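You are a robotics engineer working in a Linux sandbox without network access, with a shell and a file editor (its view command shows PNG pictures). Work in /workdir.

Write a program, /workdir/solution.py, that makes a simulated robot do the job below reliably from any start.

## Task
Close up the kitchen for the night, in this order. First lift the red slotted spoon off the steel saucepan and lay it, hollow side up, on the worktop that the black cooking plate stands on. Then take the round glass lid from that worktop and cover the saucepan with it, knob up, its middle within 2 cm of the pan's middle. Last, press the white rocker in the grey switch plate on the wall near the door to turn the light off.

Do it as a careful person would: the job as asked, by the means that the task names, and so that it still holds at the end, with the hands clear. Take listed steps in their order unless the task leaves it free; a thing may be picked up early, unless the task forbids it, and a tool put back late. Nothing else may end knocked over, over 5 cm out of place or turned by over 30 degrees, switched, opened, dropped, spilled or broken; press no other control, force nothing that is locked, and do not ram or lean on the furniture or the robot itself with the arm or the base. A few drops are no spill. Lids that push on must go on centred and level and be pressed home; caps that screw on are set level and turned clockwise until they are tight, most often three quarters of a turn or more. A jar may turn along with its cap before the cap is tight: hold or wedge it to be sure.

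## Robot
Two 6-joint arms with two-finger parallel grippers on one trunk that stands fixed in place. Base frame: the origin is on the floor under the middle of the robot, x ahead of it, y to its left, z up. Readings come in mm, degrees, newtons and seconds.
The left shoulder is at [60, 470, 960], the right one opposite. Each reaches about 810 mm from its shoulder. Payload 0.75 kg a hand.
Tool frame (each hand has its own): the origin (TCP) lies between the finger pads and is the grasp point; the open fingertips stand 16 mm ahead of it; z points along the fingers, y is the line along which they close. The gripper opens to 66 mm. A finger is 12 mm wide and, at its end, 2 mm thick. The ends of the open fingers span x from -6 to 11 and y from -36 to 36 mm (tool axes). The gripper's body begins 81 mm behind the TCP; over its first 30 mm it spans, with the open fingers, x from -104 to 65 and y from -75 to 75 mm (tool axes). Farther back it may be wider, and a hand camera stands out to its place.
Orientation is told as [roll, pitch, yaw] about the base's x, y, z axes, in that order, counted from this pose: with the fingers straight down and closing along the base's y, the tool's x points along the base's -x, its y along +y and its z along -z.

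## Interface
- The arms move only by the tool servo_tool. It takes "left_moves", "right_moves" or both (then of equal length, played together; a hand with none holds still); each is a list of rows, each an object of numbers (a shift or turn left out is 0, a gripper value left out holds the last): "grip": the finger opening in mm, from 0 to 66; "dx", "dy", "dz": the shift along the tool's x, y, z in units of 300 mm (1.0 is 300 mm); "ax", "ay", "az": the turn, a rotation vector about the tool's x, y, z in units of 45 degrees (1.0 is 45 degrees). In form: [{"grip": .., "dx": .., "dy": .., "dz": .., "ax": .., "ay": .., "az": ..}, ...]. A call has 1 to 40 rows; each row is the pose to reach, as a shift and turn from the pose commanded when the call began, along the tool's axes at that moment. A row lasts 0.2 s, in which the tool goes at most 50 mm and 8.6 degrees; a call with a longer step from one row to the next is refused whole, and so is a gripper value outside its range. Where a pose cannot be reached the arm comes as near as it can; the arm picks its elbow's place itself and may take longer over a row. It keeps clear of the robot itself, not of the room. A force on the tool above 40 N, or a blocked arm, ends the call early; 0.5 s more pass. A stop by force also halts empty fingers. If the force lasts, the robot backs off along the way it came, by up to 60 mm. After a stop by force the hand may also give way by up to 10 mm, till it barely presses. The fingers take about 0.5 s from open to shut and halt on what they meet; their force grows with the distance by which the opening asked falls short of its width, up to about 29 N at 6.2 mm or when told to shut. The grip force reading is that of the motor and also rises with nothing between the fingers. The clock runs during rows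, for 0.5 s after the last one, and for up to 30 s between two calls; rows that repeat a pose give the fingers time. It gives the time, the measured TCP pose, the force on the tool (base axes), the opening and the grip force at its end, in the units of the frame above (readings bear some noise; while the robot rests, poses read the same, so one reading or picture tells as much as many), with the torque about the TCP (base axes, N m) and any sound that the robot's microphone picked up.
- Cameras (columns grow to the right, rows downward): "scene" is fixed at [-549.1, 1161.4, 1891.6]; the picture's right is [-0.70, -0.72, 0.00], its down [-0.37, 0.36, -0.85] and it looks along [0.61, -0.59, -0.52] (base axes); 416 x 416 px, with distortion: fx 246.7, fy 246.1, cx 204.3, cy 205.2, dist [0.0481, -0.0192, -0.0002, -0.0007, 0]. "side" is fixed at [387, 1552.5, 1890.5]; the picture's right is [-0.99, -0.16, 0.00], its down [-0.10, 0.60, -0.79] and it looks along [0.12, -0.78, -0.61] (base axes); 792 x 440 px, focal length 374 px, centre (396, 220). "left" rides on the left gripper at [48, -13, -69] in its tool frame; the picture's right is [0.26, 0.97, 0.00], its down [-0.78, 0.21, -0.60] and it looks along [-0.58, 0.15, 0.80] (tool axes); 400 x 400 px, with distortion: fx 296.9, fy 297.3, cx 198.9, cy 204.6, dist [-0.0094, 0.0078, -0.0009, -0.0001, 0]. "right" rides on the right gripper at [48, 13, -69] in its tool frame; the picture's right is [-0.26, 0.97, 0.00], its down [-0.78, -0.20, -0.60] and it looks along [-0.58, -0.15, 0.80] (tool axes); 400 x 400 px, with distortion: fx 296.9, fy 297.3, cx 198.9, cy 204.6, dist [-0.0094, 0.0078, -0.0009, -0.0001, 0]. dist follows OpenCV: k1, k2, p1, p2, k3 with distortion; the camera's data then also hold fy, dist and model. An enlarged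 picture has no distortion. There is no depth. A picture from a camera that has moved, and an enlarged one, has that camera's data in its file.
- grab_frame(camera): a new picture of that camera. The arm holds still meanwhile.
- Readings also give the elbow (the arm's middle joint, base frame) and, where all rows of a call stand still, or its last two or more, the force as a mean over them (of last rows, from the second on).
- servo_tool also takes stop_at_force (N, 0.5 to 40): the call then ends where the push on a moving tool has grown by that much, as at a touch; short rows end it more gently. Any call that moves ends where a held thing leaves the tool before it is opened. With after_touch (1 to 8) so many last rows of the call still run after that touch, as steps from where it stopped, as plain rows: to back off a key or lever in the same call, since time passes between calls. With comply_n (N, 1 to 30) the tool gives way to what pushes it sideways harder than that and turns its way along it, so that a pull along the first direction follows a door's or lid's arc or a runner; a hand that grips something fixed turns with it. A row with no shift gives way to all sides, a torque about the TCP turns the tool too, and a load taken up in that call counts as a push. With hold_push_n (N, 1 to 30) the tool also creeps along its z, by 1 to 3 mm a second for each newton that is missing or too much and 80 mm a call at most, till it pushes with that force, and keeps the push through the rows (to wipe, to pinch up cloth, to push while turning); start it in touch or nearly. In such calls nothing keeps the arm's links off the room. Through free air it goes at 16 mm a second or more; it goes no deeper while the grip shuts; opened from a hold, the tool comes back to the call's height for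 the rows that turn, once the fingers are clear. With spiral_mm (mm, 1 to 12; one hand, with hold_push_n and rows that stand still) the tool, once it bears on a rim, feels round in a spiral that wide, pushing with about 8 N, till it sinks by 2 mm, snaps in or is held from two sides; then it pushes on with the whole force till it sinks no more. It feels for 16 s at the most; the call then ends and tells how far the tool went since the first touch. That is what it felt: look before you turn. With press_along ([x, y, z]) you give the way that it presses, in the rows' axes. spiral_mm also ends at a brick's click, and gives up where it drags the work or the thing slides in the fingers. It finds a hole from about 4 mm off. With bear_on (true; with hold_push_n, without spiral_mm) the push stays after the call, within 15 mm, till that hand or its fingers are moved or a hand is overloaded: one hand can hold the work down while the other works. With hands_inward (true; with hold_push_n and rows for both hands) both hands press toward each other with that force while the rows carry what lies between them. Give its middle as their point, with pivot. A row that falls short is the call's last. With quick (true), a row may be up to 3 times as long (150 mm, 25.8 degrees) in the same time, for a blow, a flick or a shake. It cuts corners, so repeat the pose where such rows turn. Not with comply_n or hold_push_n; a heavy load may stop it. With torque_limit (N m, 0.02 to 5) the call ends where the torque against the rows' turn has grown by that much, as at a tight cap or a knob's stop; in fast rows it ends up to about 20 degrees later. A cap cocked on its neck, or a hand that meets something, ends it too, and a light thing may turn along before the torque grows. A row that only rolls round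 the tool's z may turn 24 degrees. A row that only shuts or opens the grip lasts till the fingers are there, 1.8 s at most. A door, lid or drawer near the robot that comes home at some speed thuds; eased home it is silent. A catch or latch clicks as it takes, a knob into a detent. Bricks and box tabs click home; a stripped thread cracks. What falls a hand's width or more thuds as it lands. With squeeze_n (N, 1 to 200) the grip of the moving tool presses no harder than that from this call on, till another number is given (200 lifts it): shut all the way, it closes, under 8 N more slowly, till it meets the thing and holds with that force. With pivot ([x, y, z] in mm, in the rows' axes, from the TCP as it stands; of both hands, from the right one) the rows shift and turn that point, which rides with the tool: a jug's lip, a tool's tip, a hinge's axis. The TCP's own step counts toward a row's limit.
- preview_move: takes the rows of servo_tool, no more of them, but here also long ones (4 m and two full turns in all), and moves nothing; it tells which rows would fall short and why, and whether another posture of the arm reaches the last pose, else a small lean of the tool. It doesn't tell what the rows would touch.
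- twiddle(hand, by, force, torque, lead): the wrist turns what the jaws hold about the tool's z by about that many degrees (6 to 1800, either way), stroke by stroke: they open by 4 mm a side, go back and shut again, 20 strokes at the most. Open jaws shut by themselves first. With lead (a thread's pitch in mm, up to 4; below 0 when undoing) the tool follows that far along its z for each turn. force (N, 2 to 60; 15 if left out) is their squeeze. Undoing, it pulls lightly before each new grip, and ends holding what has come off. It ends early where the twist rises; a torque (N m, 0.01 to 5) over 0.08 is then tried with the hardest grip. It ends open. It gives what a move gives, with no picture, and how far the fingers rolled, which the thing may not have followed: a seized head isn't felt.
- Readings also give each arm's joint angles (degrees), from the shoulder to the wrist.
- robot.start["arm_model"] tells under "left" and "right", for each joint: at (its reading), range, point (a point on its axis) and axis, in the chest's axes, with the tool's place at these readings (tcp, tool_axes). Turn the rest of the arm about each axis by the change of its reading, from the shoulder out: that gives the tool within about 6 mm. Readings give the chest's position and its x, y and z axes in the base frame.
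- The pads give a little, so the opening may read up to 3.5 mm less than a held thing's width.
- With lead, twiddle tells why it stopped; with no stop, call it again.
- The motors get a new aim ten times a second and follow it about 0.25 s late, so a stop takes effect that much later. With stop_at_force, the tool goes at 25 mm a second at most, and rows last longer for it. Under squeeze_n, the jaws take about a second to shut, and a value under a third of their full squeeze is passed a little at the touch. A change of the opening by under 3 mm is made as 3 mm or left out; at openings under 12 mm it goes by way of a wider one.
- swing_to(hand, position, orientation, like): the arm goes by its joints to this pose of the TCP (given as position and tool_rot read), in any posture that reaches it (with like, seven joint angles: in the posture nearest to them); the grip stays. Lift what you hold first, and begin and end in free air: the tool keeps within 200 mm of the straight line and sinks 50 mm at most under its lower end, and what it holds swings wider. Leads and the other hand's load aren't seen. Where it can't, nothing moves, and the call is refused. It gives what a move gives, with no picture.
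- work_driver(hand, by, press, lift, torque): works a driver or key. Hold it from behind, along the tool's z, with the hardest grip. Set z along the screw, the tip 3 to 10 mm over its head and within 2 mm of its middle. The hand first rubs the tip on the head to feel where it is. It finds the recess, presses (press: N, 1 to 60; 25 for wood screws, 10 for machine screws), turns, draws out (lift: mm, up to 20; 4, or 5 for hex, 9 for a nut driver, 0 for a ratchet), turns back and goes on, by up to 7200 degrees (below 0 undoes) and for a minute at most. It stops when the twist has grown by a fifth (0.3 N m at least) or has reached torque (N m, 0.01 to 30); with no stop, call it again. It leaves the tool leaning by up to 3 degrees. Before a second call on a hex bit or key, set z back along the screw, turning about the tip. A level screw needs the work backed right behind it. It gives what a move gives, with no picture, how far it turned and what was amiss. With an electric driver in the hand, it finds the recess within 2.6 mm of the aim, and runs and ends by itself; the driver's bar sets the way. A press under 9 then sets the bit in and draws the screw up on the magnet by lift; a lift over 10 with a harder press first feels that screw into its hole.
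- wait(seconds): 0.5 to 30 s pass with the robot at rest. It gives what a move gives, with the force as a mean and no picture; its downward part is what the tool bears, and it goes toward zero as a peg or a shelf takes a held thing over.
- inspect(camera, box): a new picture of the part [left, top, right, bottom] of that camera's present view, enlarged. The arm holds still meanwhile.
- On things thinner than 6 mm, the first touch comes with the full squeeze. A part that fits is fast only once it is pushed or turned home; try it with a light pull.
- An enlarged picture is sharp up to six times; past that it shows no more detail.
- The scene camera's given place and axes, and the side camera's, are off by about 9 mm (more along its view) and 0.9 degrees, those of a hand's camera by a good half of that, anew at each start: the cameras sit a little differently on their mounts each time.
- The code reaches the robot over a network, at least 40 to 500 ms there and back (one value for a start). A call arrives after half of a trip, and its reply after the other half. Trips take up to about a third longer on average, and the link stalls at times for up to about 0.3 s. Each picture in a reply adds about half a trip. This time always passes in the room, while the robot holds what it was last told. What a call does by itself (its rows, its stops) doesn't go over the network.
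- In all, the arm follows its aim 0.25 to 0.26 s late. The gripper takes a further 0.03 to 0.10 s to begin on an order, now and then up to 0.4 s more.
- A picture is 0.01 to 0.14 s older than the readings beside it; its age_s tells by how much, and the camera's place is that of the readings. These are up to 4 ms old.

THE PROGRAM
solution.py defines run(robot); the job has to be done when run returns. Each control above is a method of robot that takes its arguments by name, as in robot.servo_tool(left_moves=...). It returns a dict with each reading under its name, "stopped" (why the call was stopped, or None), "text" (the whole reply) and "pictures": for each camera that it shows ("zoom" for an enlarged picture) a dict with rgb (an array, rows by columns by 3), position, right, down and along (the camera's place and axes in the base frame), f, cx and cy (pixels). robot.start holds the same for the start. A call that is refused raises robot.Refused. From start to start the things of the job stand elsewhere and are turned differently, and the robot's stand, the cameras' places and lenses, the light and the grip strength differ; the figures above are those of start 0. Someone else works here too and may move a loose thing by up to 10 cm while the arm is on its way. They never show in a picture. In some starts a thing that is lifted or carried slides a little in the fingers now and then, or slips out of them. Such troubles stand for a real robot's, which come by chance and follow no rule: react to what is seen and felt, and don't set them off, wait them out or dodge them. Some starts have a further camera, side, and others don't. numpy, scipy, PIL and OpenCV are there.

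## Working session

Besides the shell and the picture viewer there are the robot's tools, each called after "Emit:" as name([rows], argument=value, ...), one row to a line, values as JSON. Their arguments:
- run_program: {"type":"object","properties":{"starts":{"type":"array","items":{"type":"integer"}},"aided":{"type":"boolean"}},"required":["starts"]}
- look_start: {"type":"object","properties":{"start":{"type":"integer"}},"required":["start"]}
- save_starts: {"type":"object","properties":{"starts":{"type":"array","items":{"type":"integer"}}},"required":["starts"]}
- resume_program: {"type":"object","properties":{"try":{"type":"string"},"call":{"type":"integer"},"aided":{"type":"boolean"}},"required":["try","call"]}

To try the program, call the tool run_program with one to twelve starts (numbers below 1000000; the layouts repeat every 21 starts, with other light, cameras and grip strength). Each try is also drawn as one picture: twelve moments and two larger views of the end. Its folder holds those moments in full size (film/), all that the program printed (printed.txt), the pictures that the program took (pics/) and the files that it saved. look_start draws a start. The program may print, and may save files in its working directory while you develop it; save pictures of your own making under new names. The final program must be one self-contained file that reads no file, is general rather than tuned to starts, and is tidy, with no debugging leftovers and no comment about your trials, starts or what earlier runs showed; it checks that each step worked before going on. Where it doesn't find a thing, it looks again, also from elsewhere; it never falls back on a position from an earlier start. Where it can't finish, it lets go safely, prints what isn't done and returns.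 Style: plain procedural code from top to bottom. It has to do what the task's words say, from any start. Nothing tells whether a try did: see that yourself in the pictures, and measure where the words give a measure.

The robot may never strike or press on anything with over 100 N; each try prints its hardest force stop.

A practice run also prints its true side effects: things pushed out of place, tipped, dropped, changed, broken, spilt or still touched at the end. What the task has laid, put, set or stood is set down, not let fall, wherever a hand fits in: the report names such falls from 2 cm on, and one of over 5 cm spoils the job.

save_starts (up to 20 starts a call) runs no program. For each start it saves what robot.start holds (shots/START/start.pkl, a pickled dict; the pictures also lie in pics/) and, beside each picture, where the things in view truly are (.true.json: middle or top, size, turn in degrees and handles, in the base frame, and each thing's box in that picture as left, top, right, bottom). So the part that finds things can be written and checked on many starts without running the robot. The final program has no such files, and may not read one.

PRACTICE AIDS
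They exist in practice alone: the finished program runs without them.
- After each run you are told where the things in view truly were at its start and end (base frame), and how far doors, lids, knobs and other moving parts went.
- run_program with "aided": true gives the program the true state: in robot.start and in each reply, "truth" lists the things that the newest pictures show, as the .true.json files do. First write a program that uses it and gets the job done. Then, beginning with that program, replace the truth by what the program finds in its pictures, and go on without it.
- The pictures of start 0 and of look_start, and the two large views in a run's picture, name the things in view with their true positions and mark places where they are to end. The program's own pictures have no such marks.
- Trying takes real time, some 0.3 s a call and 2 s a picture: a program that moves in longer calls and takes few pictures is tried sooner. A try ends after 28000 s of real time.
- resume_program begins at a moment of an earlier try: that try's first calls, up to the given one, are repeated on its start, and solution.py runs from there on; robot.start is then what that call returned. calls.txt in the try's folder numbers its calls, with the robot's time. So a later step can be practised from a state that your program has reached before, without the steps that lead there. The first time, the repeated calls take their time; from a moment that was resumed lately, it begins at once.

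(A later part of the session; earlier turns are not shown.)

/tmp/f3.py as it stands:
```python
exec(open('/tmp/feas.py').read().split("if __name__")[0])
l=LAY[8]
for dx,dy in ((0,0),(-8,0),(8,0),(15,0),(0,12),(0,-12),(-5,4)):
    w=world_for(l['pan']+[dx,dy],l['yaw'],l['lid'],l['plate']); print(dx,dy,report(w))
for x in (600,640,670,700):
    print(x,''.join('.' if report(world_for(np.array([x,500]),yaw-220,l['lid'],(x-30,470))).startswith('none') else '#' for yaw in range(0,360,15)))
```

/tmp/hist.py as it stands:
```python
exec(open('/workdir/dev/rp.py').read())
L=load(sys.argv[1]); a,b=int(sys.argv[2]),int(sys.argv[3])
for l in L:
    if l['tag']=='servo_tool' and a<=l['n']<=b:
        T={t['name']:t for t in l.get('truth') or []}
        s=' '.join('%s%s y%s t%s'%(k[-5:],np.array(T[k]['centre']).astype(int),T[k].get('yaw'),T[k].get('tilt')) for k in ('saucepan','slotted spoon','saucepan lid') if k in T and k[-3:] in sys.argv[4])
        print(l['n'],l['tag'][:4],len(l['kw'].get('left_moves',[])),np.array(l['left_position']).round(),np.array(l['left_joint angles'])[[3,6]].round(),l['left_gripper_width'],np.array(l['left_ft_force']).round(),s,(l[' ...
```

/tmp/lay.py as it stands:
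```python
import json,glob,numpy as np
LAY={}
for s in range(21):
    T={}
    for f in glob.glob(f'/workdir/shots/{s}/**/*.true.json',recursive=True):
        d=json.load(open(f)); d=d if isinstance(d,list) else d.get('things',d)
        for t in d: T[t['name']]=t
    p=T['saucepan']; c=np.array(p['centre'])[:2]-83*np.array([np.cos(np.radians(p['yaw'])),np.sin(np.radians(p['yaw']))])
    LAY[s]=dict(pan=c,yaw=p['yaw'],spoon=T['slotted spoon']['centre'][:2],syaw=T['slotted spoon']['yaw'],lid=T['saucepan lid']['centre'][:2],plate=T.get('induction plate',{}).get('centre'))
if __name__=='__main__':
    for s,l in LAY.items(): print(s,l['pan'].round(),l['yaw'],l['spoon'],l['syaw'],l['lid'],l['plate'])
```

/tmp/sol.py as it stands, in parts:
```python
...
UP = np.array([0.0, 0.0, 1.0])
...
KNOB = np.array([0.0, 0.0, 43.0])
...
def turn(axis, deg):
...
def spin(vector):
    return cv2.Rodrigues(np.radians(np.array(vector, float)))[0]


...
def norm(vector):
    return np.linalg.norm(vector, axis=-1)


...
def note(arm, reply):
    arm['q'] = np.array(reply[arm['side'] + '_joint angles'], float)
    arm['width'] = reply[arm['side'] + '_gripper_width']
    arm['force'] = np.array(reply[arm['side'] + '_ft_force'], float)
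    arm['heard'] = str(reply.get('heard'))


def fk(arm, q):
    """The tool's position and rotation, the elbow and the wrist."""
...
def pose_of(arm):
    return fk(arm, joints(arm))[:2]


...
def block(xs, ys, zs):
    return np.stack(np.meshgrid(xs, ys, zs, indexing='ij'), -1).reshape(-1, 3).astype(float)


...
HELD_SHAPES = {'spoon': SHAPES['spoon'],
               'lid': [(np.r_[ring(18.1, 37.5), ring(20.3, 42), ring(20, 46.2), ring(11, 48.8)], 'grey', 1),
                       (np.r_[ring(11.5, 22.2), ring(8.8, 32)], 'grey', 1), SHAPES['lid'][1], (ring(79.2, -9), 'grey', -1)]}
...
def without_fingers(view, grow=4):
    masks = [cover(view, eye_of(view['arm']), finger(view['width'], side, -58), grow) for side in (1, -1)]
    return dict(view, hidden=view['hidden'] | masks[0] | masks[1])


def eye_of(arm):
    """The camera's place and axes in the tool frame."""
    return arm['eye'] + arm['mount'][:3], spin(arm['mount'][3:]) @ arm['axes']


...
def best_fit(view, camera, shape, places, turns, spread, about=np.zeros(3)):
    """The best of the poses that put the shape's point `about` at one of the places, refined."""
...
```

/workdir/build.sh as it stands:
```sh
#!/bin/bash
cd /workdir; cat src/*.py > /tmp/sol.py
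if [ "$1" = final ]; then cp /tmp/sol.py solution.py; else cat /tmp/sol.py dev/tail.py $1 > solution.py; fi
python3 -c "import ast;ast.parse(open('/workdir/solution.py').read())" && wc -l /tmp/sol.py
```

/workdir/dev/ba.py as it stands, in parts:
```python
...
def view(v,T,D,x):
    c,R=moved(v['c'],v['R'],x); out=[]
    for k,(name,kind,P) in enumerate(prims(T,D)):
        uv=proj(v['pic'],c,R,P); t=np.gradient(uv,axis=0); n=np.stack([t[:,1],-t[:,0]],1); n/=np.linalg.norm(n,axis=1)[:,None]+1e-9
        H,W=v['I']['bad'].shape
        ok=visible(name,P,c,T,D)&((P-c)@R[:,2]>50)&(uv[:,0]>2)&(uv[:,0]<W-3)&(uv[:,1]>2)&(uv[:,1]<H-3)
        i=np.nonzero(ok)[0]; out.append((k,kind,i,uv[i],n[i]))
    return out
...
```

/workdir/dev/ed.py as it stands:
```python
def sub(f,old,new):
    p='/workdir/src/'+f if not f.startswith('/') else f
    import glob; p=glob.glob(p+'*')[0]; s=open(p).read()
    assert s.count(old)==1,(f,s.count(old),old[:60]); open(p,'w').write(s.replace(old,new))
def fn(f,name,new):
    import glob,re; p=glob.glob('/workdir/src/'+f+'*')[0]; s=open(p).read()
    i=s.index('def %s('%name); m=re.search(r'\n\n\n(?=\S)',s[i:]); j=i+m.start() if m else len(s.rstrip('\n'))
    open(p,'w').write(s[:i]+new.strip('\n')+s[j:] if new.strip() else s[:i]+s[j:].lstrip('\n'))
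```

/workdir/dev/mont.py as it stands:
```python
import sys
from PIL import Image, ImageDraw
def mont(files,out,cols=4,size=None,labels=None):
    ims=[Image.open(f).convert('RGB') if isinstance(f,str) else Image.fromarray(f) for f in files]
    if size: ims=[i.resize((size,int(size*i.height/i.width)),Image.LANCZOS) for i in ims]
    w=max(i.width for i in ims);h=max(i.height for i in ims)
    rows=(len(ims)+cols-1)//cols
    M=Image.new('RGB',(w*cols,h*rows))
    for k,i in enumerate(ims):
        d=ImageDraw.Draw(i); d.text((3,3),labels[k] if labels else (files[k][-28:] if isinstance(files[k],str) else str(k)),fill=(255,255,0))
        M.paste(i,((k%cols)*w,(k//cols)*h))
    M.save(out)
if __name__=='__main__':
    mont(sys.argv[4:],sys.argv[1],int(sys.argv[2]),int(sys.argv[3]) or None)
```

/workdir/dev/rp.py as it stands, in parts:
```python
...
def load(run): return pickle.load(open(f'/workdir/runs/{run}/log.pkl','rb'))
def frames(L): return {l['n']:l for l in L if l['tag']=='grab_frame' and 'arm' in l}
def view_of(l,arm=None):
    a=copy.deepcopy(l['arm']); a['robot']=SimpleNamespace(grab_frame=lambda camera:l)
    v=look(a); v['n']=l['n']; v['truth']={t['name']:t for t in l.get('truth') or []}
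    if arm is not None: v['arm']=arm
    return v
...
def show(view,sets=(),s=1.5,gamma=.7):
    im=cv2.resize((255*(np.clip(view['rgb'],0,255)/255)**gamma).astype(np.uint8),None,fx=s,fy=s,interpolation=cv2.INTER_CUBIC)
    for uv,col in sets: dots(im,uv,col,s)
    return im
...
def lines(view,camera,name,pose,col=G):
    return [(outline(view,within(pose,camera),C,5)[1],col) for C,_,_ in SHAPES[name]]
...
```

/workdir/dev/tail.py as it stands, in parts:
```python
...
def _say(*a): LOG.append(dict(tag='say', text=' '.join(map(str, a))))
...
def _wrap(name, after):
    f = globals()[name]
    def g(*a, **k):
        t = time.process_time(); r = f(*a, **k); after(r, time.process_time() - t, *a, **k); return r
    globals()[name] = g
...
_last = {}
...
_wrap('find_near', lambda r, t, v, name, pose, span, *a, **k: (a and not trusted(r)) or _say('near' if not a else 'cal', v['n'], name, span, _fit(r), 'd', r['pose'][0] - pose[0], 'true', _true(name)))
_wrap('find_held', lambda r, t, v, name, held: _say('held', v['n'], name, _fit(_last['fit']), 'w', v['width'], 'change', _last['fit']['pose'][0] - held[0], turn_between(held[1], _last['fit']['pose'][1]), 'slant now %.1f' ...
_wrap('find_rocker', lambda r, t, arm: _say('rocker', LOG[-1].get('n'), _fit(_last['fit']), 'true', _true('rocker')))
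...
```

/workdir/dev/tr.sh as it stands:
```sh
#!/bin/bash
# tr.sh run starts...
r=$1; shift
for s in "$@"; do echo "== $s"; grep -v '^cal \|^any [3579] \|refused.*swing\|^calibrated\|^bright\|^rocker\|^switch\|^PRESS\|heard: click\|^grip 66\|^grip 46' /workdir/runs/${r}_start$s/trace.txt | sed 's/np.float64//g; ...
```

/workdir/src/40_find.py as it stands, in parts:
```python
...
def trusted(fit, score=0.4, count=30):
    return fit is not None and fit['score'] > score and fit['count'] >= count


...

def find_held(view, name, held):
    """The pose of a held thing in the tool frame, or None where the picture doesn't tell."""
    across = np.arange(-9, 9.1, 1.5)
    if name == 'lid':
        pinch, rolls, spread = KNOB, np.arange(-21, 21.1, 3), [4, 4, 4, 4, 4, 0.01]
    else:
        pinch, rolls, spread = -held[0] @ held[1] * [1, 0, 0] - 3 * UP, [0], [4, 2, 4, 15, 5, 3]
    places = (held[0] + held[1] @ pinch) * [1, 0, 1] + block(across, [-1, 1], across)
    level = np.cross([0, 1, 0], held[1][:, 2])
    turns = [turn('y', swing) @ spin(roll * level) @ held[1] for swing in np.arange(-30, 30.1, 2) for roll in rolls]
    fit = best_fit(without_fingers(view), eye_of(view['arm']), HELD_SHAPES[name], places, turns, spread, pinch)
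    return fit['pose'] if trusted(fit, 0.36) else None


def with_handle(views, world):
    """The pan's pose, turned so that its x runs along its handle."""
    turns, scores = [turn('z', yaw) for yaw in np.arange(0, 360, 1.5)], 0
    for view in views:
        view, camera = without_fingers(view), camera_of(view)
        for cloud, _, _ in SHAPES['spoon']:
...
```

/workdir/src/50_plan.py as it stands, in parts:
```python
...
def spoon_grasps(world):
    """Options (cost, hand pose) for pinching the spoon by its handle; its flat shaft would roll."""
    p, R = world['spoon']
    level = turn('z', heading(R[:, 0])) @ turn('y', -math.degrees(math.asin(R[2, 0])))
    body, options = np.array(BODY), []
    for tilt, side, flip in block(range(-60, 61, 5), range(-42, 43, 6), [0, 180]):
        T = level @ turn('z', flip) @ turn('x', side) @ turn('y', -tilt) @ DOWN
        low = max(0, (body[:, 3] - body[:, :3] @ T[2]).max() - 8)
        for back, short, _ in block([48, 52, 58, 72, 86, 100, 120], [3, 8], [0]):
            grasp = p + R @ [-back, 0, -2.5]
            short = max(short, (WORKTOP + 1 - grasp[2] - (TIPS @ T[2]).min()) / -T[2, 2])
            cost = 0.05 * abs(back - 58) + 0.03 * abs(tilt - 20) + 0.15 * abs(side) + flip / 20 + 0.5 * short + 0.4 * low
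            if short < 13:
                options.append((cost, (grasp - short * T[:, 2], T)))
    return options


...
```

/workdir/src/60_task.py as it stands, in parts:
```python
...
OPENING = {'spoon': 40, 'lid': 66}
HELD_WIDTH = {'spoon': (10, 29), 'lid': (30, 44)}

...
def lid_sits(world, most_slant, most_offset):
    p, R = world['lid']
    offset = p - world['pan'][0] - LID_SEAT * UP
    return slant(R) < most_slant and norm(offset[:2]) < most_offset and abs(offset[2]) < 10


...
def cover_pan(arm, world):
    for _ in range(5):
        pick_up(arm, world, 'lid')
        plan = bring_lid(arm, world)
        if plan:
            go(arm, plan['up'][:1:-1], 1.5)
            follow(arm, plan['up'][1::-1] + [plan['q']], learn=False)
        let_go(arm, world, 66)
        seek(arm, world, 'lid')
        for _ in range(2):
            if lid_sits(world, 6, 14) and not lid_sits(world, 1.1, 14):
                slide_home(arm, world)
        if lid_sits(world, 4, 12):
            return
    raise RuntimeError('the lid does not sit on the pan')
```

```bash
cd /workdir; W=175 dev/tr.sh 024 109 108 113 | grep -v 'lid\|LID\|^any\|^near\|^world\|grip 40' ;  W=175 dev/tr.sh 024 100 | grep 'lid\|LID' | tail -n +4 | grep -v '^choose'; cat > /tmp/a.py <<'E'
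exec(open('/workdir/dev/rp.py').read())
ims=[]
for run,n in (('024_start109',31),('024_start108',29),('024_start108',32),('024_start113',47),('024_start106',28),('024_start106',32)):
    L=load(run); F=frames(L); v=view_of(F[n]); held=v['arm']['load'][1]
    f=find_held(v,'spoon',held)
    ims.append(show(v,lines(v,eye_of(v['arm']),'spoon',held,Y)+(lines(v,eye_of(v['arm']),'spoon',f,G) if f else [])))
mont(ims,'/tmp/m.png',3,420)
E
python3 /tmp/a.py
```

```text
== 109
choose spoon 10500 [ 0. 24. 0. 58. -10. 76. 24.] [ 607.9 503.9 1074.7] 0.8s
choose spoon 1 [ -0. 24. 0. 57. -10. 76. 24.] [ 607.9 504.8 1076.7] 0.0s
grip 0 -> 19.1 tcp [ 605.5 505. 1071.1]
held 31 spoon sc0.48 n72 [6 0 6] p[ 77.3 2. -10.9] sl166.7 w 19.1 change [ 2.3 2.9 28.3] [ 6.3 35.5 -4.7] slant now 37.1 true tilt 1
choose spoon 7271 [-45. 23. 0. 83. 14. 72. 126.] [424.5 766. 931.8] 0.0s
held 36 spoon sc0.53 n70 [8 0 5] p[ 77.7 2.6 -10.2] sl162.0 w 19.0 change [0.4 0.6 0.7] [ 5.8 1.6 -1. ] slant now 5.7 true tilt 35
choose spoon 7075 [-46. 25. 0. 81. 18. 77. 126.] [424.3 762.8 933.6] 0.0s
grip 38 -> 38.0 tcp [424.1 762.6 932.1]
SPOON OK [507.5 762.4 916. ] {'name': 'slotted spoon', 'centre': [508.0, 770.0, 922.0], 'size': [324.0, 66.0, 23.0], 'yaw': 0.0, 'tilt': 0, 'foot_top_z': [910.0, 933.0], 'hand
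grip 0 -> 38.0 tcp [484.7 981. 963.5]
grip 0 -> 0.0 tcp [ -16.1 -557.2 1313.6]
== 108
choose spoon 10500 [ 22. 22. 0. 64. -33. 82. 70.] [ 568.3 376.7 1075.3] 0.5s
choose spoon 1 [ 22. 22. 0. 63. -33. 82. 70.] [ 570.5 378.3 1077.5] 0.0s
grip 0 -> 23.3 tcp [ 570.6 378.2 1075.3]
held 29 spoon sc0.57 n39 [2 6 3] p[-88.2 -0.3 80.4] sl132.2 w 23.2 change [11.9 -0.1 11. ] [ 0.6 12.4 -0.3] slant now 13.3 true tilt 10
choose spoon 5679 [ -54. 19. 0. 103. 58. 56. -102.] [443.7 756.4 929.9] 0.1s
held 32 spoon sc0.19 n48 [2 2 9] p[-85.9 -1.4 79.6] sl131.7 w 23.2 change [ 2.3 -1.2 -0.8] [4.7 0.2 0.1] slant now 4.4 true tilt 14
choose spoon 5679 [ -54. 19. 0. 103. 58. 56. -102.] [443.7 756.4 929.9] 0.0s
grip 38 -> 38.2 tcp [444.5 754.8 928.8]
SPOON OK [558.5 723. 916.8] {'name': 'slotted spoon', 'centre': [550.0, 728.0, 922.0], 'size': [324.0, 66.0, 23.0], 'yaw': -15.0, 'tilt': 0, 'foot_top_z': [910.0, 933.0], 'han
grip 0 -> 38.8 tcp [561.3 898.7 961.8]
grip 0 -> 0.0 tcp [ 37.1 -601.1 1289. ]
== 113
choose spoon 10500 [ -2. 38. 0. 42. -11. 56. -40.] [ 722.2 520.5 1075.1] 0.3s
choose spoon 1 [ -1. 38. 0. 41. -11. 57. -40.] [ 723.8 518. 1076. ] 0.0s
grip 0 -> 10.6 tcp [ 725.2 518.9 1076.2]
choose spoon 10500 [ -0. 43. 0. 29. -14. 70. -29.] [ 714.6 520.3 1083.5] 0.3s
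choose spoon 1 [ 0. 41. 0. 33. -15. 68. -28.] [ 712. 516.4 1080.2] 0.0s
grip 0 -> 16.8 tcp [ 713.6 514.4 1081.7]
held 43 spoon sc0.47 n31 [4 0 6] p[ 40.8 0. -15.6] sl138.3 w 16.8 change [ 0.2 -1.5 7.9] [ 0.4 1.5 -1.8] slant now 2.0 true tilt 6
choose spoon 2711 [-25. 35. 0. 72. -15. 33. -28.] [624.8 765.1 939. ] 0.0s
held 47 spoon sc0.40 n29 [4 0 6] p[ 40.7 0.3 -14.2] sl138.1 w 16.8 change [-0.1 0.3 1.4] [ 1.1 0.7 -0.7] slant now 1.4 true tilt 7
choose spoon 2711 [-25. 35. 0. 72. -15. 33. -28.] [624.8 765.1 939. ] 0.0s
grip 38 -> 37.8 tcp [623.5 765.2 937.7]
SPOON OK [581.7 773.4 921.1] {'name': 'slotted spoon', 'centre': [586.0, 773.0, 922.0], 'size': [324.0, 66.0, 23.0], 'yaw': 175.0, 'tilt': 0, 'foot_top_z': [910.0, 933.0], 'ha
grip 0 -> 38.4 tcp [560.7 929.1 959.6]
 !! call 64 stopped in row 1 (left hand): the held thing left the tool; the commanded pose is now the measured one []
grip 0 -> 38.6 tcp [561.6 932. 960.3]
grip 0 -> 0.0 tcp [ 61.1 -554.3 1301.9]
held 49 lid sc0.64 n160 [8 6 7 4] p[27. -0.3 35.4] sl141.0 w 38.9 change [-0.3 -1.1 1.1] [ 0.8 -1.4 0. ] slant now 1.7 true tilt 1
held 52 lid sc0.79 n200 [9 6 6 8] p[27.2 -0.2 35.1] sl140.9 w 38.9 change [ 0.2 0.1 -0.3] [-0. 0.2 -0. ] slant now 0.6 true tilt 0
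any 62 lid sc0.77 n161 [7 7 8] p[ 663.5 412.4 1067.9] sl1.4 OK true [ 667. 405. 1070.] 0.5s
near 66 lid 12 sc0.77 n176 [9 7 7] p[ 661.7 412.3 1069. ] sl0.4 d [-1.8 -0.1 1.2] true [ 667. 405. 1070.]
any 76 lid sc0.74 n150 [7 6 8] p[ 665.9 412. 1068. ] sl1.1 OK true [ 669. 404. 1070.] 0.5s
SLID HOME
near 79 lid 12 sc0.79 n169 [9 7 7] p[ 663.7 411.7 1069.4] sl0.3 d [-2.2 -0.3 1.4] true [ 669. 404. 1070.]
any 90 lid sc0.74 n157 [6 7 8] p[ 672.9 410.3 1067.8] sl1.3 OK true [ 675. 404. 1070.] 0.5s
SLID HOME
LID OK [10.6 -2.3 0.7] slant 1.3 true [ 1.1 -0.5 6. ] 0
```

View /tmp/m.png

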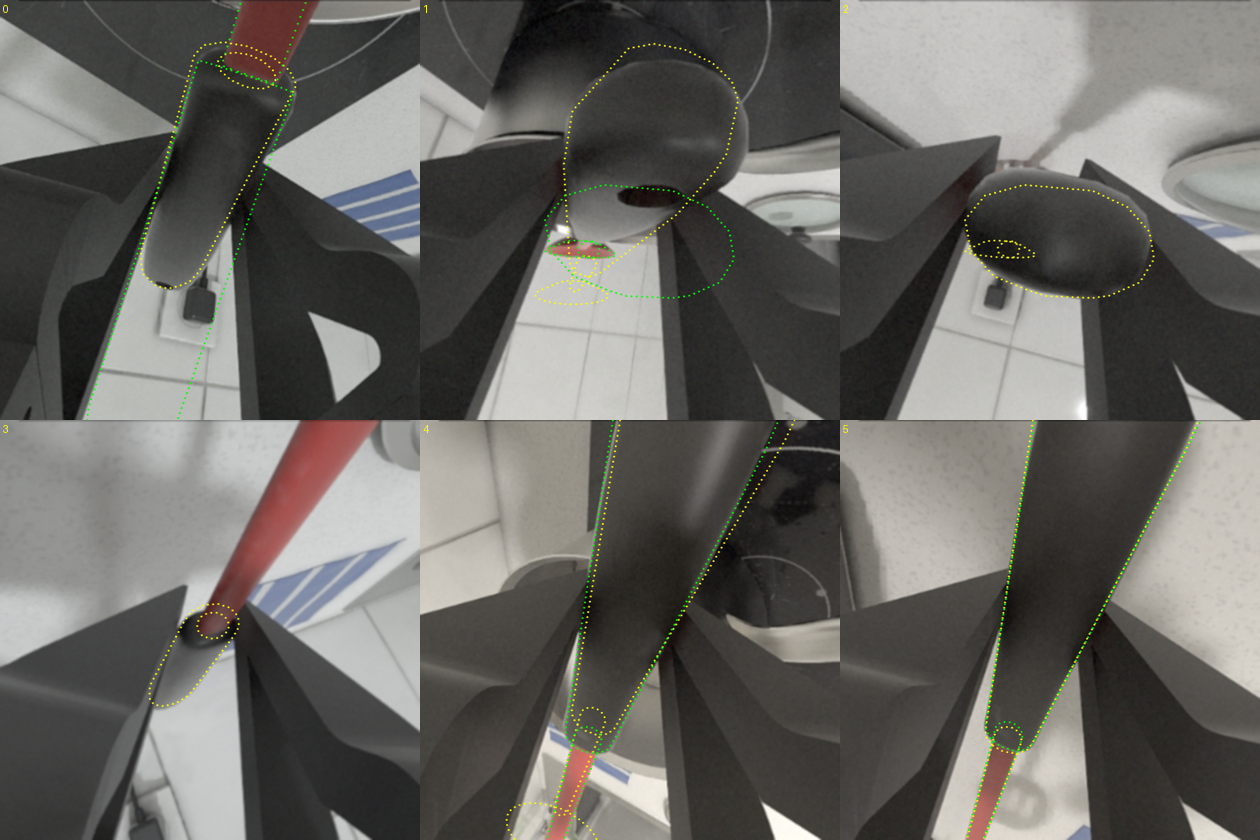

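```bash
cd /workdir; cat > /tmp/a.py <<'E'
exec(open('/workdir/dev/rp.py').read())
import os,re
def fit_(view,held,swings):
    across = np.arange(-9, 9.1, 1.5)
    pinch, spread = -held[0] @ held[1] * [1, 0, 0] - 3 * UP, [4, 2, 4, 15, 5, 3]
    places = (held[0] + held[1] @ pinch) * [1, 0, 1] + block(across, [-1, 1], across)
    return best_fit(without_fingers(view), eye_of(view['arm']), HELD_SHAPES['spoon'], places, [turn('y', s) @ held[1] for s in swings], spread, pinch)
for run in sorted(glob.glob('/workdir/runs/02[0134]*')):
    run=os.path.basename(run); ns=[int(m.group(1)) for m in re.finditer(r'held (\d+) spoon',open(f'/workdir/runs/{run}/trace.txt').read())]
    if not ns: continue
    L=load(run); F=frames(L)
    for n in ns:
        v=view_of(F[n]); held=v['arm']['load'][1]; t=v['truth'].get('slotted spoon')
        if not t: continue
        true=np.degrees(np.arcsin((t['centre'][2]-5-t['handles'][0][2])/104)); R=pose_of(v['arm'])[1]
        pitch=lambda h: np.degrees(np.arcsin((R@h[1])[2,0]))-true
        a=fit_(v,held,np.arange(-30,30.1,2)); b=fit_(v,held,np.arange(-4,4.1,2))
        if max(abs(pitch(held)),abs(pitch(a['pose'])),abs(pitch(b['pose'])))>5.5:
            print(run,n,'prior %.0f | wide %.0f sc%.2f n%d | near %.0f sc%.2f n%d'%(pitch(held),pitch(a['pose']),a['score'],a['count'],pitch(b['pose']),b['score'],b['count']))
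E
python3 /tmp/a.py
```

```text
021_start13 34 prior 7 | wide -0 sc0.66 n127 | near -0 sc0.65 n122
024_start106 28 prior -8 | wide -3 sc0.63 n132 | near -3 sc0.64 n135
024_start108 29 prior 10 | wide -3 sc0.57 n39 | near 3 sc0.07 n74
024_start108 32 prior 15 | wide 14 sc0.19 n48 | near 14 sc0.19 n48
024_start109 31 prior 1 | wide -35 sc0.48 n72 | near -0 sc0.43 n80
024_start109 36 prior -32 | wide -34 sc0.53 n70 | near -34 sc0.53 n70
```

```bash
cd /workdir; cat > /tmp/e.py <<'E'
exec(open('/workdir/dev/ed.py').read())
fn('40','find_held','''
def find_held(view, name, held):
    """The pose of a held thing in the tool frame, or None where the picture doesn't tell.

    A wide swing about the pinch is believed only where it fits clearly better than a small one.
    """
    across = np.arange(-9, 9.1, 1.5)
    if name == 'lid':
        pinch, rolls, spread = KNOB, np.arange(-21, 21.1, 3), [4, 4, 4, 4, 4, 0.01]
    else:
        pinch, rolls, spread = -held[0] @ held[1] * [1, 0, 0] - 3 * UP, [0], [4, 2, 4, 15, 5, 3]
    places = (held[0] + held[1] @ pinch) * [1, 0, 1] + block(across, [-1, 1], across)
    level, fits = np.cross([0, 1, 0], held[1][:, 2]), []
    for swings in (range(-6, 7, 2), range(-30, 31, 2)):
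        turns = [turn('y', swing) @ spin(roll * level) @ held[1] for swing in swings for roll in rolls]
        fits.append(best_fit(without_fingers(view), eye_of(view['arm']), HELD_SHAPES[name], places, turns, spread, pinch))
    fit = fits[1] if fits[1]['score'] > fits[0]['score'] + 0.08 else fits[0]
    return fit['pose'] if trusted(fit, 0.36) else None
''')
sub('50',"block([48, 52, 58, 72, 86, 100, 120], [3, 8], [0])","block([49, 52, 58, 72, 86, 100, 120], [3, 8], [0])")
sub('50',"""            cost = 0.05 * abs(back - 58) + 0.03 * abs(tilt - 20) + 0.15 * abs(side) + flip / 20 + 0.5 * short + 0.4 * low
""","""            cost = max(0.05 * (back - 58), 55 - back) + 0.5 * short
            cost += max(0.03 * (20 - tilt), 0.1 * (tilt - 20)) + 0.15 * abs(side) + flip / 20 + 0.4 * low
""")
sub('60',"not lid_sits(world, 1.1, 14)","not lid_sits(world, 1.7, 14)")
sub('/workdir/dev/tail',"""_wrap('find_held', lambda r, t, v, name, held: _say(""","""_wrap('trusted', lambda r, t, fit, *a: _last.update(fit=fit))
_wrap('find_held', lambda r, t, v, name, held: _say(""")
E
python3 /tmp/e.py; ./build.sh; python3 /tmp/feas.py | cut -d'|' -f1; python3 /tmp/f3.py | head -7
```

```text
1315 /tmp/sol.py
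0 q[ 22  60 -21  84  58] at[-101.    0.] tilt25 side0 room15 q3min49 cost5.1 0.4s 
1 q[ 34  40 -10  82  91] at[-87.   0.] tilt26 side-24 room14 q3min29 cost9.8 0.6s 
2 q[ 15  69 -11  86  47] at[-87.   0.] tilt15 side0 room14 q3min58 cost3.4 0.2s 
3 q[ 31  44 -18  95  58] at[-87.   0.] tilt20 side0 room14 q3min34 cost5.6 0.4s 
4 q[  21   62  -11   74 -154] at[-71.   0.] tilt25 side0 room4 q3min51 cost12.7 0.4s 
5 q[ 19  64 -15  79  74] at[-87.   0.] tilt23 side-12 room13 q3min54 cost5.5 0.4s 
6 q[  2  86   6  84 -35] at[-87.   0.] tilt10 side0 room15 q3min75 cost3.3 0.2s 
7 q[ 32  43   6  85 145] at[-85.   0.] tilt21 side-6 room13 q3min32 cost7.8 0.4s 
8 q[ 40  38  -1  58 -44] at[-47.   3.] tilt45 side30 room-2 q3min28 cost30.9 0.3s 
9 q[ 8 78 -2 85 11] at[-87.   0.] tilt10 side0 room15 q3min67 cost3.3 0.2s 
10 q[ 0 90 -3 71  8] at[-87.   0.] tilt20 side0 room14 q3min81 cost3.2 0.2s 
11 q[ 21  61 -16  85  69] at[-87.   0.] tilt21 side-6 room13 q3min49 cost5.0 0.4s 
12 q[ 23  59 -10  74  93] at[-87.   0.] tilt26 side-24 room14 q3min48 cost8.0 0.5s 
13 q[ 21  60 -18  87  74] at[-87.   0.] tilt21 side-6 room13 q3min49 cost5.1 0.3s 
14 q[ 20  64 -12  73  97] at[-87.   0.] tilt26 side-24 room14 q3min53 cost7.5 0.5s 
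15 q[ 22  60 -18  84  85] at[-87.   0.] tilt23 side-12 room13 q3min49 cost6.1 0.5s 
16 q[17 67 -8 78 23] at[-87.   0.] tilt20 side0 room14 q3min56 cost3.3 0.2s 
17 q[22 64 -5 59 68] at[-101.   -0.] tilt36 side-30 room18 q3min54 cost8.3 0.4s 
18 q[ 12  73  10  94 -80] at[-87.   0.] tilt10 side0 room15 q3min59 cost3.4 0.2s 
19 q[ 26  54 -15  79 104] at[-87.   0.] tilt26 side-24 room14 q3min40 cost8.8 0.6s 
20 q[ 34  39  16  94 131] at[-85.   0.] tilt20 side0 room15 q3min26 cost7.7 0.5s 
0 0 q[ 40  38  -1  58 -44] at[-47.   3.] tilt45 side30 room-2 q3min28 cost30.9 0.4s
-8 0 q[ 37  43  -1  56 -44] at[-47.   3.] tilt45 side30 room-2 q3min36 cost29.6 0.4s
8 0 q[ 39  41  -6  52 -43] at[-47.   3.] tilt48 side36 room-4 q3min34 cost32.5 0.4s
15 0 q[ 41  36  -6  54 -44] at[-47.   3.] tilt48 side36 room-4 q3min27 cost34.2 0.3s
0 12 q[ 40  37   0  58 -46] at[-47.   3.] tilt45 side30 room-2 q3min27 cost31.2 0.4s
0 -12 q[ 39  38  -2  58 -43] at[-47.   3.] tilt45 side30 room-2 q3min29 cost30.7 0.4s
-5 4 q[ 38  41   0  57 -45] at[-47.   3.] tilt45 side30 room-2 q3min33 cost29.8 0.4s
```

```bash
cd /workdir; cat > /tmp/slips.py <<'E'
exec(open('/workdir/dev/rp.py').read())
import os
tot=0
for run in sorted(glob.glob('/workdir/runs/'+(sys.argv[1] if len(sys.argv)>1 else '0')+'*')):
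    if not os.path.exists(run+'/log.pkl'): continue
    try: L=pickle.load(open(run+'/log.pkl','rb'))
    except Exception: continue
    if not isinstance(L,list): continue
    g=None; had=False
    for l in L:
        if not isinstance(l,dict) or l.get('tag')!='servo_tool' or 'left_moves' not in l.get('kw',{}): continue
        if l['kw']['left_moves'][-1].get('grip')==0: g=l; had=had or l['left_gripper_width']>30
        if g is not None and 'left the tool' in (l['stopped'] or ''):
            print(run[-13:],'width %.0f'%g['left_gripper_width'],'dt %.1f'%(l['time']-g['time']),'moved',np.array(l['left_position'])-g['left_position'],l.get('heard'))
    tot+=had
print(tot)
E
python3 /tmp/slips.py; python3 /tmp/hist.py 024_start113 23 42 oon
```

```text
ns/013_start2 width 8 dt 2.5 moved [-10.1   0.6  38.5] None
s/021_start13 width 38 dt 2.7 moved [-1.2  1.1 30.7] None
s/023_start20 width 38 dt 6.6 moved [-31.4 -25.9 115.7] None
/024_start113 width 38 dt 6.2 moved [-0.7  0.4 42.4] None
37
23 serv 1 [ 687.  511. 1112.] [ 51. -38.] 66.1 [ 3. -0.  2.] spoon[ 690  544 1078] y149.0 t1 
25 serv 4 [ 688.  512. 1111.] [ 51. -38.] 40.0 [17. -1.  8.] spoon[ 690  544 1078] y149.0 t1 
26 serv 9 [ 725.  520. 1078.] [ 41. -40.] 40.0 [-30.  -2. -10.] spoon[ 690  544 1078] y149.0 t1 
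27 serv 1 [ 727.  519. 1077.] [ 40. -40.] 40.0 [-32.  -1. -12.] spoon[ 690  544 1078] y149.0 t1 
28 serv 4 [ 728.  519. 1076.] [ 39. -40.] 10.6 [-26.  -1.  -4.] spoon[ 690  543 1082] y148.0 t38 
29 serv 6 [ 719.  516. 1096.] [ 33. -42.] 8.1 [-10.   1. -10.] spoon[ 681  539 1104] y148.0 t59 
30 serv 4 [ 718.  516. 1103.] [ 32. -42.] 46.2 [-15.  -0. -12.] spoon[ 679  535 1078] y160.0 t2 
31 serv 8 [ 683.  507. 1145.] [ 41. -40.] 46.2 [27.  1. 10.] spoon[ 679  535 1078] y160.0 t2 
32 serv 4 [ 682.  507. 1144.] [ 41. -40.] 66.1 [25.  1. 10.] spoon[ 679  535 1078] y160.0 t2 
33 serv 18 [ 552.  570. 1292.] [  49. -170.] 66.1 [20.  3. 15.] spoon[ 679  535 1078] y160.0 t2 
35 serv 20 [ 685.  506. 1123.] [ 36. -28.] 66.1 [-23.   1. -10.] spoon[ 679  535 1078] y160.0 t2 
36 serv 1 [ 686.  506. 1123.] [ 36. -27.] 66.1 [18. -1.  6.] spoon[ 679  535 1078] y160.0 t2 
37 serv 1 [ 685.  507. 1121.] [ 36. -27.] 66.1 [33. -1. 12.] spoon[ 679  535 1078] y160.0 t2 
39 serv 4 [ 684.  507. 1121.] [ 36. -27.] 40.0 [-4.  0. -9.] spoon[ 679  535 1078] y160.0 t2 
40 serv 9 [ 714.  515. 1082.] [ 34. -28.] 40.0 [-31.  -1. -12.] spoon[ 679  535 1078] y160.0 t2 
41 serv 4 [ 716.  515. 1082.] [ 33. -28.] 16.8 [-30.  -0.  -5.] spoon[ 679  533 1078] y159.0 t4 
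42 serv 7 [ 695.  516. 1110.] [ 31. -28.] 16.8 [34.  1. 11.] spoon[ 658  533 1106] y160.0 t6 
```

```bash
cd /workdir; cat > /tmp/e.py <<'E'
exec(open('/workdir/dev/ed.py').read())
sub('60',"HELD_WIDTH = {'spoon': (10, 29)","HELD_WIDTH = {'spoon': (12.5, 29)")
E
python3 /tmp/e.py; cat /tmp/noswitch.py; cat > dev/drop.py <<'E'

def switch_off(arm): pass
_send = send; _drop = dict(done=False, way=0.0, at=None)
def send(arm, aims, **o):
    if arm['side'] == 'left' and arm['load'] and arm['load'][0] == DROP and not _drop['done']:
        if _drop['at'] is None: _drop['at'] = np.random.default_rng(int(arm['robot'].start['pictures']['left']['rgb'].sum())).uniform(*SPAN)
        last = fk(arm, arm['aim'])[0]
        for k, q in enumerate(aims):
            p = fk(arm, q)[0]; _drop['way'] += norm(p - last); last = p
            if _drop['way'] > _drop['at']:
                _send(arm, aims[:k + 1]); _drop['done'] = True
                note(arm, arm['robot'].servo_tool(left_moves=[{'grip': arm['width'] + 10}] * 5))
                r = arm['robot'].servo_tool(left_moves=[{'grip': 0}] * 5); note(arm, r)
                r = arm['robot'].grab_frame(camera='scene'); t = TRUE['slotted spoon' if DROP == 'spoon' else 'saucepan lid']
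                _say('!! call DROP after %.0f at' % _drop['at'], pose_of(arm)[0], t['centre'], 'tilt', t['tilt'], 'yaw', t['yaw'])
                return 'the held thing left the tool'
    return _send(arm, aims, **o)
E
(cat dev/drop.py; echo "DROP, SPAN = 'spoon', (20, 260)"; echo "def cover_pan(arm, world): pass") > /tmp/dropspoon.py;  (cat dev/drop.py; echo "DROP, SPAN = 'lid', (100, 520)") > /tmp/droplid.py; ./build.sh /tmp/dropspoon.py
```

```text
def switch_off(arm): pass
1315 /tmp/sol.py
```

Emit:
run_program(starts=[111,112,114,115,116,117,118,119], aided=true)

```text
start 111: the program ran to its end; ended at 142 s after 58 calls; force stops 0; side effects: slotted spoon is still touched; slotted spoon was dropped, not set down; picture: runs/025_start111/film.png
truly, at the start (base frame, mm): slotted spoon middle [531.0, 441.0, 1078.0], turned -30.0 degrees; right sink unit worktop top [588.0, 678.0, 910.0], turned -90.0 degrees; saucepan lid middle [492.0, 965.0, 939.0], turned -76.0 degrees; saucepan middle [523.0, 507.0, 1024.0], turned 110.0 degrees; light switch rocker middle [0.0, -635.0, 1243.0], turned to 7.0 degrees (shut -7.0, open 7.0); induction plate heat dial middle [397.0, 420.0, 947.0], turned to 210.0 degrees (shut 210.0, open 0.0); induction plate middle [573.0, 500.0, 942.0], turned -90.0 degrees
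truly, at the end (base frame, mm): slotted spoon middle [219.0, 563.0, 894.0], turned -7.0 degrees; right sink unit worktop top [588.0, 678.0, 910.0], turned -90.0 degrees; saucepan lid middle [492.0, 965.0, 939.0], turned -76.0 degrees; saucepan middle [523.0, 507.0, 1024.0], turned 110.0 degrees; light switch rocker middle [0.0, -635.0, 1243.0], turned to 7.0 degrees (shut -7.0, open 7.0); induction plate heat dial middle [397.0, 420.0, 947.0], turned to 210.0 degrees (shut 210.0, open 0.0); induction plate middle [573.0, 500.0, 942.0], turned -90.0 degrees
truly, parts that move: light switch rocker turns from -7 (shut) to 7 (open) degrees: 7 at the start, 7 to 7 on the way, 7 at the end; induction plate heat dial turns from 210 (shut) to 0 (open) degrees: 210 at the start, 210 to 210 on the way, 210 at the end; top sink unit drawer slides from 0 (shut) to 475 (open) mm: 0 at the start, 0 to 0 on the way, 0 at the end; second sink unit drawer slides from 0 (shut) to 475 (open) mm: 0 at the start, 0 to 0 on the way, 0 at the end
Not done: laying the spoon on the worktop, covering the pan, turning the light off. Reason: the spoon is nowhere to be seen.

start 112: the program ran to its end; ended at 211 s after 74 calls; force stops 0; side effects: none; picture: runs/025_start112/film.png
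truly, at the start (base frame, mm): slotted spoon middle [551.0, 539.0, 1078.0], turned 151.0 degrees; right sink unit worktop top [588.0, 678.0, 910.0], turned -90.0 degrees; saucepan lid middle [512.0, 773.0, 939.0], turned 101.0 degrees; saucepan middle [561.0, 473.0, 1024.0], turned -69.0 degrees; light switch rocker middle [0.0, -635.0, 1243.0], turned to 7.0 degrees (shut -7.0, open 7.0); induction plate heat dial middle [397.0, 420.0, 947.0], turned to 210.0 degrees (shut 210.0, open 0.0); induction plate middle [573.0, 500.0, 942.0], turned -90.0 degrees
truly, at the end (base frame, mm): slotted spoon middle [371.0, 801.0, 922.0], turned 80.0 degrees; right sink unit worktop top [588.0, 678.0, 910.0], turned -90.0 degrees; saucepan lid middle [512.0, 773.0, 939.0], turned 101.0 degrees; saucepan middle [558.0, 471.0, 1024.0], turned -70.0 degrees; light switch rocker middle [0.0, -635.0, 1243.0], turned to 7.0 degrees (shut -7.0, open 7.0); induction plate heat dial middle [397.0, 420.0, 947.0], turned to 210.0 degrees (shut 210.0, open 0.0)
truly, parts that move: light switch rocker turns from -7 (shut) to 7 (open) degrees: 7 at the start, 7 to 7 on the way, 7 at the end; induction plate heat dial turns from 210 (shut) to 0 (open) degrees: 210 at the start, 210 to 210 on the way, 210 at the end; top sink unit drawer slides from 0 (shut) to 475 (open) mm: 0 at the start, 0 to 0 on the way, 0 at the end; second sink unit drawer slides from 0 (shut) to 475 (open) mm: 0 at the start, 0 to 0 on the way, 0 at the end
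Done: the spoon lies on the worktop, the lid is on the pan and the light is off.

start 114: the program ran to its end; ended at 126 s after 49 calls; force stops 0; side effects: none; picture: runs/025_start114/film.png
truly, at the start (base frame, mm): slotted spoon middle [565.0, 352.0, 1078.0], turned -5.0 degrees; right sink unit worktop top [588.0, 578.0, 910.0], turned -90.0 degrees; saucepan lid middle [452.0, 838.0, 939.0], turned -169.0 degrees; saucepan middle [529.0, 408.0, 1024.0], turned 135.0 degrees; light switch rocker middle [0.0, -735.0, 1243.0], turned to 7.0 degrees (shut -7.0, open 7.0); induction plate heat dial middle [397.0, 320.0, 947.0], turned to 210.0 degrees (shut 210.0, open 0.0); induction plate middle [573.0, 400.0, 942.0], turned -90.0 degrees; top sink unit drawer middle [525.0, 521.0, 787.0], slid to 0.0 (shut 0.0, open 475.0)
truly, at the end (base frame, mm): slotted spoon middle [489.0, 648.0, 922.0], turned 6.0 degrees; right sink unit worktop top [588.0, 578.0, 910.0], turned -90.0 degrees; saucepan lid middle [452.0, 838.0, 939.0], turned -169.0 degrees; saucepan middle [529.0, 408.0, 1024.0], turned 135.0 degrees; light switch rocker middle [0.0, -735.0, 1243.0], turned to 7.0 degrees (shut -7.0, open 7.0)
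truly, parts that move: light switch rocker turns from -7 (shut) to 7 (open) degrees: 7 at the start, 7 to 7 on the way, 7 at the end; induction plate heat dial turns from 210 (shut) to 0 (open) degrees: 210 at the start, 210 to 210 on the way, 210 at the end; top sink unit drawer slides from 0 (shut) to 475 (open) mm: 0 at the start, 0 to 0 on the way, 0 at the end; second sink unit drawer slides from 0 (shut) to 475 (open) mm: 0 at the start, 0 to 0 on the way, 0 at the end
Not done: laying the spoon on the worktop, covering the pan, turning the light off. Reason: the spoon lies where the hand cannot take it.

start 115: the program ran to its end; ended at 172 s after 74 calls; force stops 0; side effects: none; picture: runs/025_start115/film.png
truly, at the start (base frame, mm): slotted spoon middle [565.0, 380.0, 1078.0], turned -5.0 degrees; right sink unit worktop top [588.0, 628.0, 910.0], turned -90.0 degrees; saucepan lid middle [389.0, 942.0, 939.0], turned -77.0 degrees; saucepan middle [529.0, 437.0, 1024.0], turned 135.0 degrees; light switch rocker middle [0.0, -685.0, 1243.0], turned to 7.0 degrees (shut -7.0, open 7.0); induction plate heat dial middle [397.0, 370.0, 947.0], turned to 210.0 degrees (shut 210.0, open 0.0); induction plate middle [573.0, 450.0, 942.0], turned -90.0 degrees; top sink unit drawer middle [525.0, 571.0, 787.0], slid to 0.0 (shut 0.0, open 475.0)
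truly, at the end (base frame, mm): slotted spoon middle [490.0, 717.0, 922.0], turned -9.0 degrees; right sink unit worktop top [588.0, 628.0, 910.0], turned -90.0 degrees; saucepan lid middle [389.0, 942.0, 939.0], turned -77.0 degrees; saucepan middle [529.0, 437.0, 1024.0], turned 135.0 degrees; light switch rocker middle [0.0, -685.0, 1243.0], turned to 7.0 degrees (shut -7.0, open 7.0); induction plate middle [573.0, 450.0, 942.0], turned -90.0 degrees; induction plate heat dial middle [397.0, 370.0, 947.0], turned to 210.0 degrees (shut 210.0, open 0.0); top sink unit drawer middle [525.0, 571.0, 787.0], slid to 0.0 (shut 0.0, open 475.0)
truly, parts that move: light switch rocker turns from -7 (shut) to 7 (open) degrees: 7 at the start, 7 to 7 on the way, 7 at the end; induction plate heat dial turns from 210 (shut) to 0 (open) degrees: 210 at the start, 210 to 210 on the way, 210 at the end; top sink unit drawer slides from 0 (shut) to 475 (open) mm: 0 at the start, 0 to 0 on the way, 0 at the end; second sink unit drawer slides from 0 (shut) to 475 (open) mm: 0 at the start, 0 to 0 on the way, 0 at the end
Done: the spoon lies on the worktop, the lid is on the pan and the light is off.

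start 116: the program ran to its end; ended at 180 s after 70 calls; force stops 0; side effects: none; picture: runs/025_start116/film.png
truly, at the start (base frame, mm): slotted spoon middle [609.0, 419.0, 1078.0], turned 49.0 degrees; right sink unit worktop top [588.0, 578.0, 910.0], turned -90.0 degrees; saucepan lid middle [392.0, 730.0, 939.0], turned 10.0 degrees; saucepan middle [543.0, 424.0, 1024.0], turned -171.0 degrees; light switch rocker middle [0.0, -735.0, 1243.0], turned to 7.0 degrees (shut -7.0, open 7.0); induction plate heat dial middle [397.0, 320.0, 947.0], turned to 210.0 degrees (shut 210.0, open 0.0); induction plate middle [573.0, 400.0, 942.0], turned -90.0 degrees; top sink unit drawer middle [525.0, 521.0, 787.0], slid to 0.0 (shut 0.0, open 475.0)
truly, at the end (base frame, mm): slotted spoon middle [648.0, 630.0, 922.0], turned 8.0 degrees; right sink unit worktop top [588.0, 578.0, 910.0], turned -90.0 degrees; saucepan lid middle [392.0, 730.0, 939.0], turned 10.0 degrees; saucepan middle [543.0, 424.0, 1024.0], turned -171.0 degrees; light switch rocker middle [0.0, -735.0, 1243.0], turned to 7.0 degrees (shut -7.0, open 7.0); induction plate middle [573.0, 400.0, 942.0], turned -90.0 degrees; induction plate heat dial middle [397.0, 320.0, 947.0], turned to 210.0 degrees (shut 210.0, open 0.0); top sink unit drawer middle [525.0, 521.0, 787.0], slid to 0.0 (shut 0.0, open 475.0)
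truly, parts that move: light switch rocker turns from -7 (shut) to 7 (open) degrees: 7 at the start, 7 to 7 on the way, 7 at the end; induction plate heat dial turns from 210 (shut) to 0 (open) degrees: 210 at the start, 210 to 210 on the way, 210 at the end; top sink unit drawer slides from 0 (shut) to 475 (open) mm: 0 at the start, 0 to 0 on the way, 0 at the end; second sink unit drawer slides from 0 (shut) to 475 (open) mm: 0 at the start, 0 to 0 on the way, 0 at the end; third sink unit drawer slides from 0 (shut) to 475 (open) mm: 0 at the start, 0 to 0 on the way, 0 at the end
Done: the spoon lies on the worktop, the lid is on the pan and the light is off.

start 117: the program ran to its end; ended at 157 s after 64 calls; force stops 0; side effects: none; picture: runs/025_start117/film.png
truly, at the start (base frame, mm): slotted spoon middle [616.0, 378.0, 1078.0], turned 68.0 degrees; right sink unit worktop top [588.0, 578.0, 910.0], turned -90.0 degrees; saucepan lid middle [528.0, 798.0, 939.0], turned -159.0 degrees; saucepan middle [551.0, 361.0, 1024.0], turned -152.0 degrees; light switch rocker middle [0.0, -735.0, 1243.0], turned to 7.0 degrees (shut -7.0, open 7.0); induction plate heat dial middle [397.0, 320.0, 947.0], turned to 210.0 degrees (shut 210.0, open 0.0); induction plate middle [573.0, 400.0, 942.0], turned -90.0 degrees; top sink unit drawer middle [525.0, 521.0, 787.0], slid to 0.0 (shut 0.0, open 475.0)
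truly, at the end (base frame, mm): slotted spoon middle [526.0, 633.0, 922.0], turned 8.0 degrees; right sink unit worktop top [588.0, 578.0, 910.0], turned -90.0 degrees; saucepan lid middle [528.0, 798.0, 939.0], turned -159.0 degrees; saucepan middle [551.0, 361.0, 1024.0], turned -152.0 degrees; light switch rocker middle [0.0, -735.0, 1243.0], turned to 7.0 degrees (shut -7.0, open 7.0); induction plate heat dial middle [397.0, 320.0, 947.0], turned to 210.0 degrees (shut 210.0, open 0.0); induction plate middle [573.0, 400.0, 942.0], turned -90.0 degrees
truly, parts that move: light switch rocker turns from -7 (shut) to 7 (open) degrees: 7 at the start, 7 to 7 on the way, 7 at the end; induction plate heat dial turns from 210 (shut) to 0 (open) degrees: 210 at the start, 210 to 210 on the way, 210 at the end; top sink unit drawer slides from 0 (shut) to 475 (open) mm: 0 at the start, 0 to 0 on the way, 0 at the end; second sink unit drawer slides from 0 (shut) to 475 (open) mm: 0 at the start, 0 to 0 on the way, 0 at the end
Done: the spoon lies on the worktop, the lid is on the pan and the light is off.

start 118: the program ran to its end; ended at 199 s after 69 calls; force stops 0; side effects: none; picture: runs/025_start118/film.png
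truly, at the start (base frame, mm): slotted spoon middle [602.0, 438.0, 1078.0], turned 55.0 degrees; right sink unit worktop top [588.0, 678.0, 910.0], turned -90.0 degrees; saucepan lid middle [481.0, 874.0, 939.0], turned -71.0 degrees; saucepan middle [535.0, 435.0, 1024.0], turned -165.0 degrees; light switch rocker middle [0.0, -635.0, 1243.0], turned to 7.0 degrees (shut -7.0, open 7.0); induction plate heat dial middle [397.0, 420.0, 947.0], turned to 210.0 degrees (shut 210.0, open 0.0); induction plate middle [573.0, 500.0, 942.0], turned -90.0 degrees
truly, at the end (base frame, mm): slotted spoon middle [566.0, 729.0, 922.0], turned 7.0 degrees; right sink unit worktop top [588.0, 678.0, 910.0], turned -90.0 degrees; saucepan lid middle [481.0, 874.0, 939.0], turned -71.0 degrees; saucepan middle [535.0, 435.0, 1024.0], turned -165.0 degrees; light switch rocker middle [0.0, -635.0, 1243.0], turned to 7.0 degrees (shut -7.0, open 7.0); induction plate heat dial middle [397.0, 420.0, 947.0], turned to 210.0 degrees (shut 210.0, open 0.0); induction plate middle [573.0, 500.0, 942.0], turned -90.0 degrees
truly, parts that move: light switch rocker turns from -7 (shut) to 7 (open) degrees: 7 at the start, 7 to 7 on the way, 7 at the end; induction plate heat dial turns from 210 (shut) to 0 (open) degrees: 210 at the start, 210 to 210 on the way, 210 at the end; top sink unit drawer slides from 0 (shut) to 475 (open) mm: 0 at the start, 0 to 0 on the way, 0 at the end; second sink unit drawer slides from 0 (shut) to 475 (open) mm: 0 at the start, 0 to 0 on the way, 0 at the end
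Done: the spoon lies on the worktop, the lid is on the pan and the light is off.

start 119: the program ran to its end; ended at 192 s after 84 calls; force stops 0; side effects: slotted spoon tipped; picture: runs/025_start119/film.png
truly, at the start (base frame, mm): slotted spoon middle [603.0, 422.0, 1078.0], turned 75.0 degrees; right sink unit worktop top [588.0, 578.0, 910.0], turned -90.0 degrees; saucepan lid middle [531.0, 857.0, 939.0], turned -13.0 degrees; saucepan middle [541.0, 397.0, 1024.0], turned -145.0 degrees; light switch rocker middle [0.0, -735.0, 1243.0], turned to 7.0 degrees (shut -7.0, open 7.0); induction plate heat dial middle [397.0, 320.0, 947.0], turned to 210.0 degrees (shut 210.0, open 0.0); induction plate middle [573.0, 400.0, 942.0], turned -90.0 degrees; top sink unit drawer middle [525.0, 521.0, 787.0], slid to 0.0 (shut 0.0, open 475.0)
truly, at the end (base frame, mm): slotted spoon middle [478.0, 629.0, 916.0], turned -7.0 degrees; right sink unit worktop top [588.0, 578.0, 910.0], turned -90.0 degrees; saucepan lid middle [531.0, 857.0, 939.0], turned -13.0 degrees; saucepan middle [541.0, 397.0, 1024.0], turned -145.0 degrees; light switch rocker middle [0.0, -735.0, 1243.0], turned to 7.0 degrees (shut -7.0, open 7.0); induction plate heat dial middle [397.0, 320.0, 947.0], turned to 210.0 degrees (shut 210.0, open 0.0); induction plate middle [573.0, 400.0, 942.0], turned -90.0 degrees
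truly, parts that move: light switch rocker turns from -7 (shut) to 7 (open) degrees: 7 at the start, 7 to 7 on the way, 7 at the end; induction plate heat dial turns from 210 (shut) to 0 (open) degrees: 210 at the start, 210 to 210 on the way, 210 at the end; top sink unit drawer slides from 0 (shut) to 475 (open) mm: 0 at the start, 0 to 0 on the way, 0 at the end; second sink unit drawer slides from 0 (shut) to 475 (open) mm: 0 at the start, 0 to 0 on the way, 0 at the end
Done: the spoon lies on the worktop, the lid is on the pan and the light is off.
```

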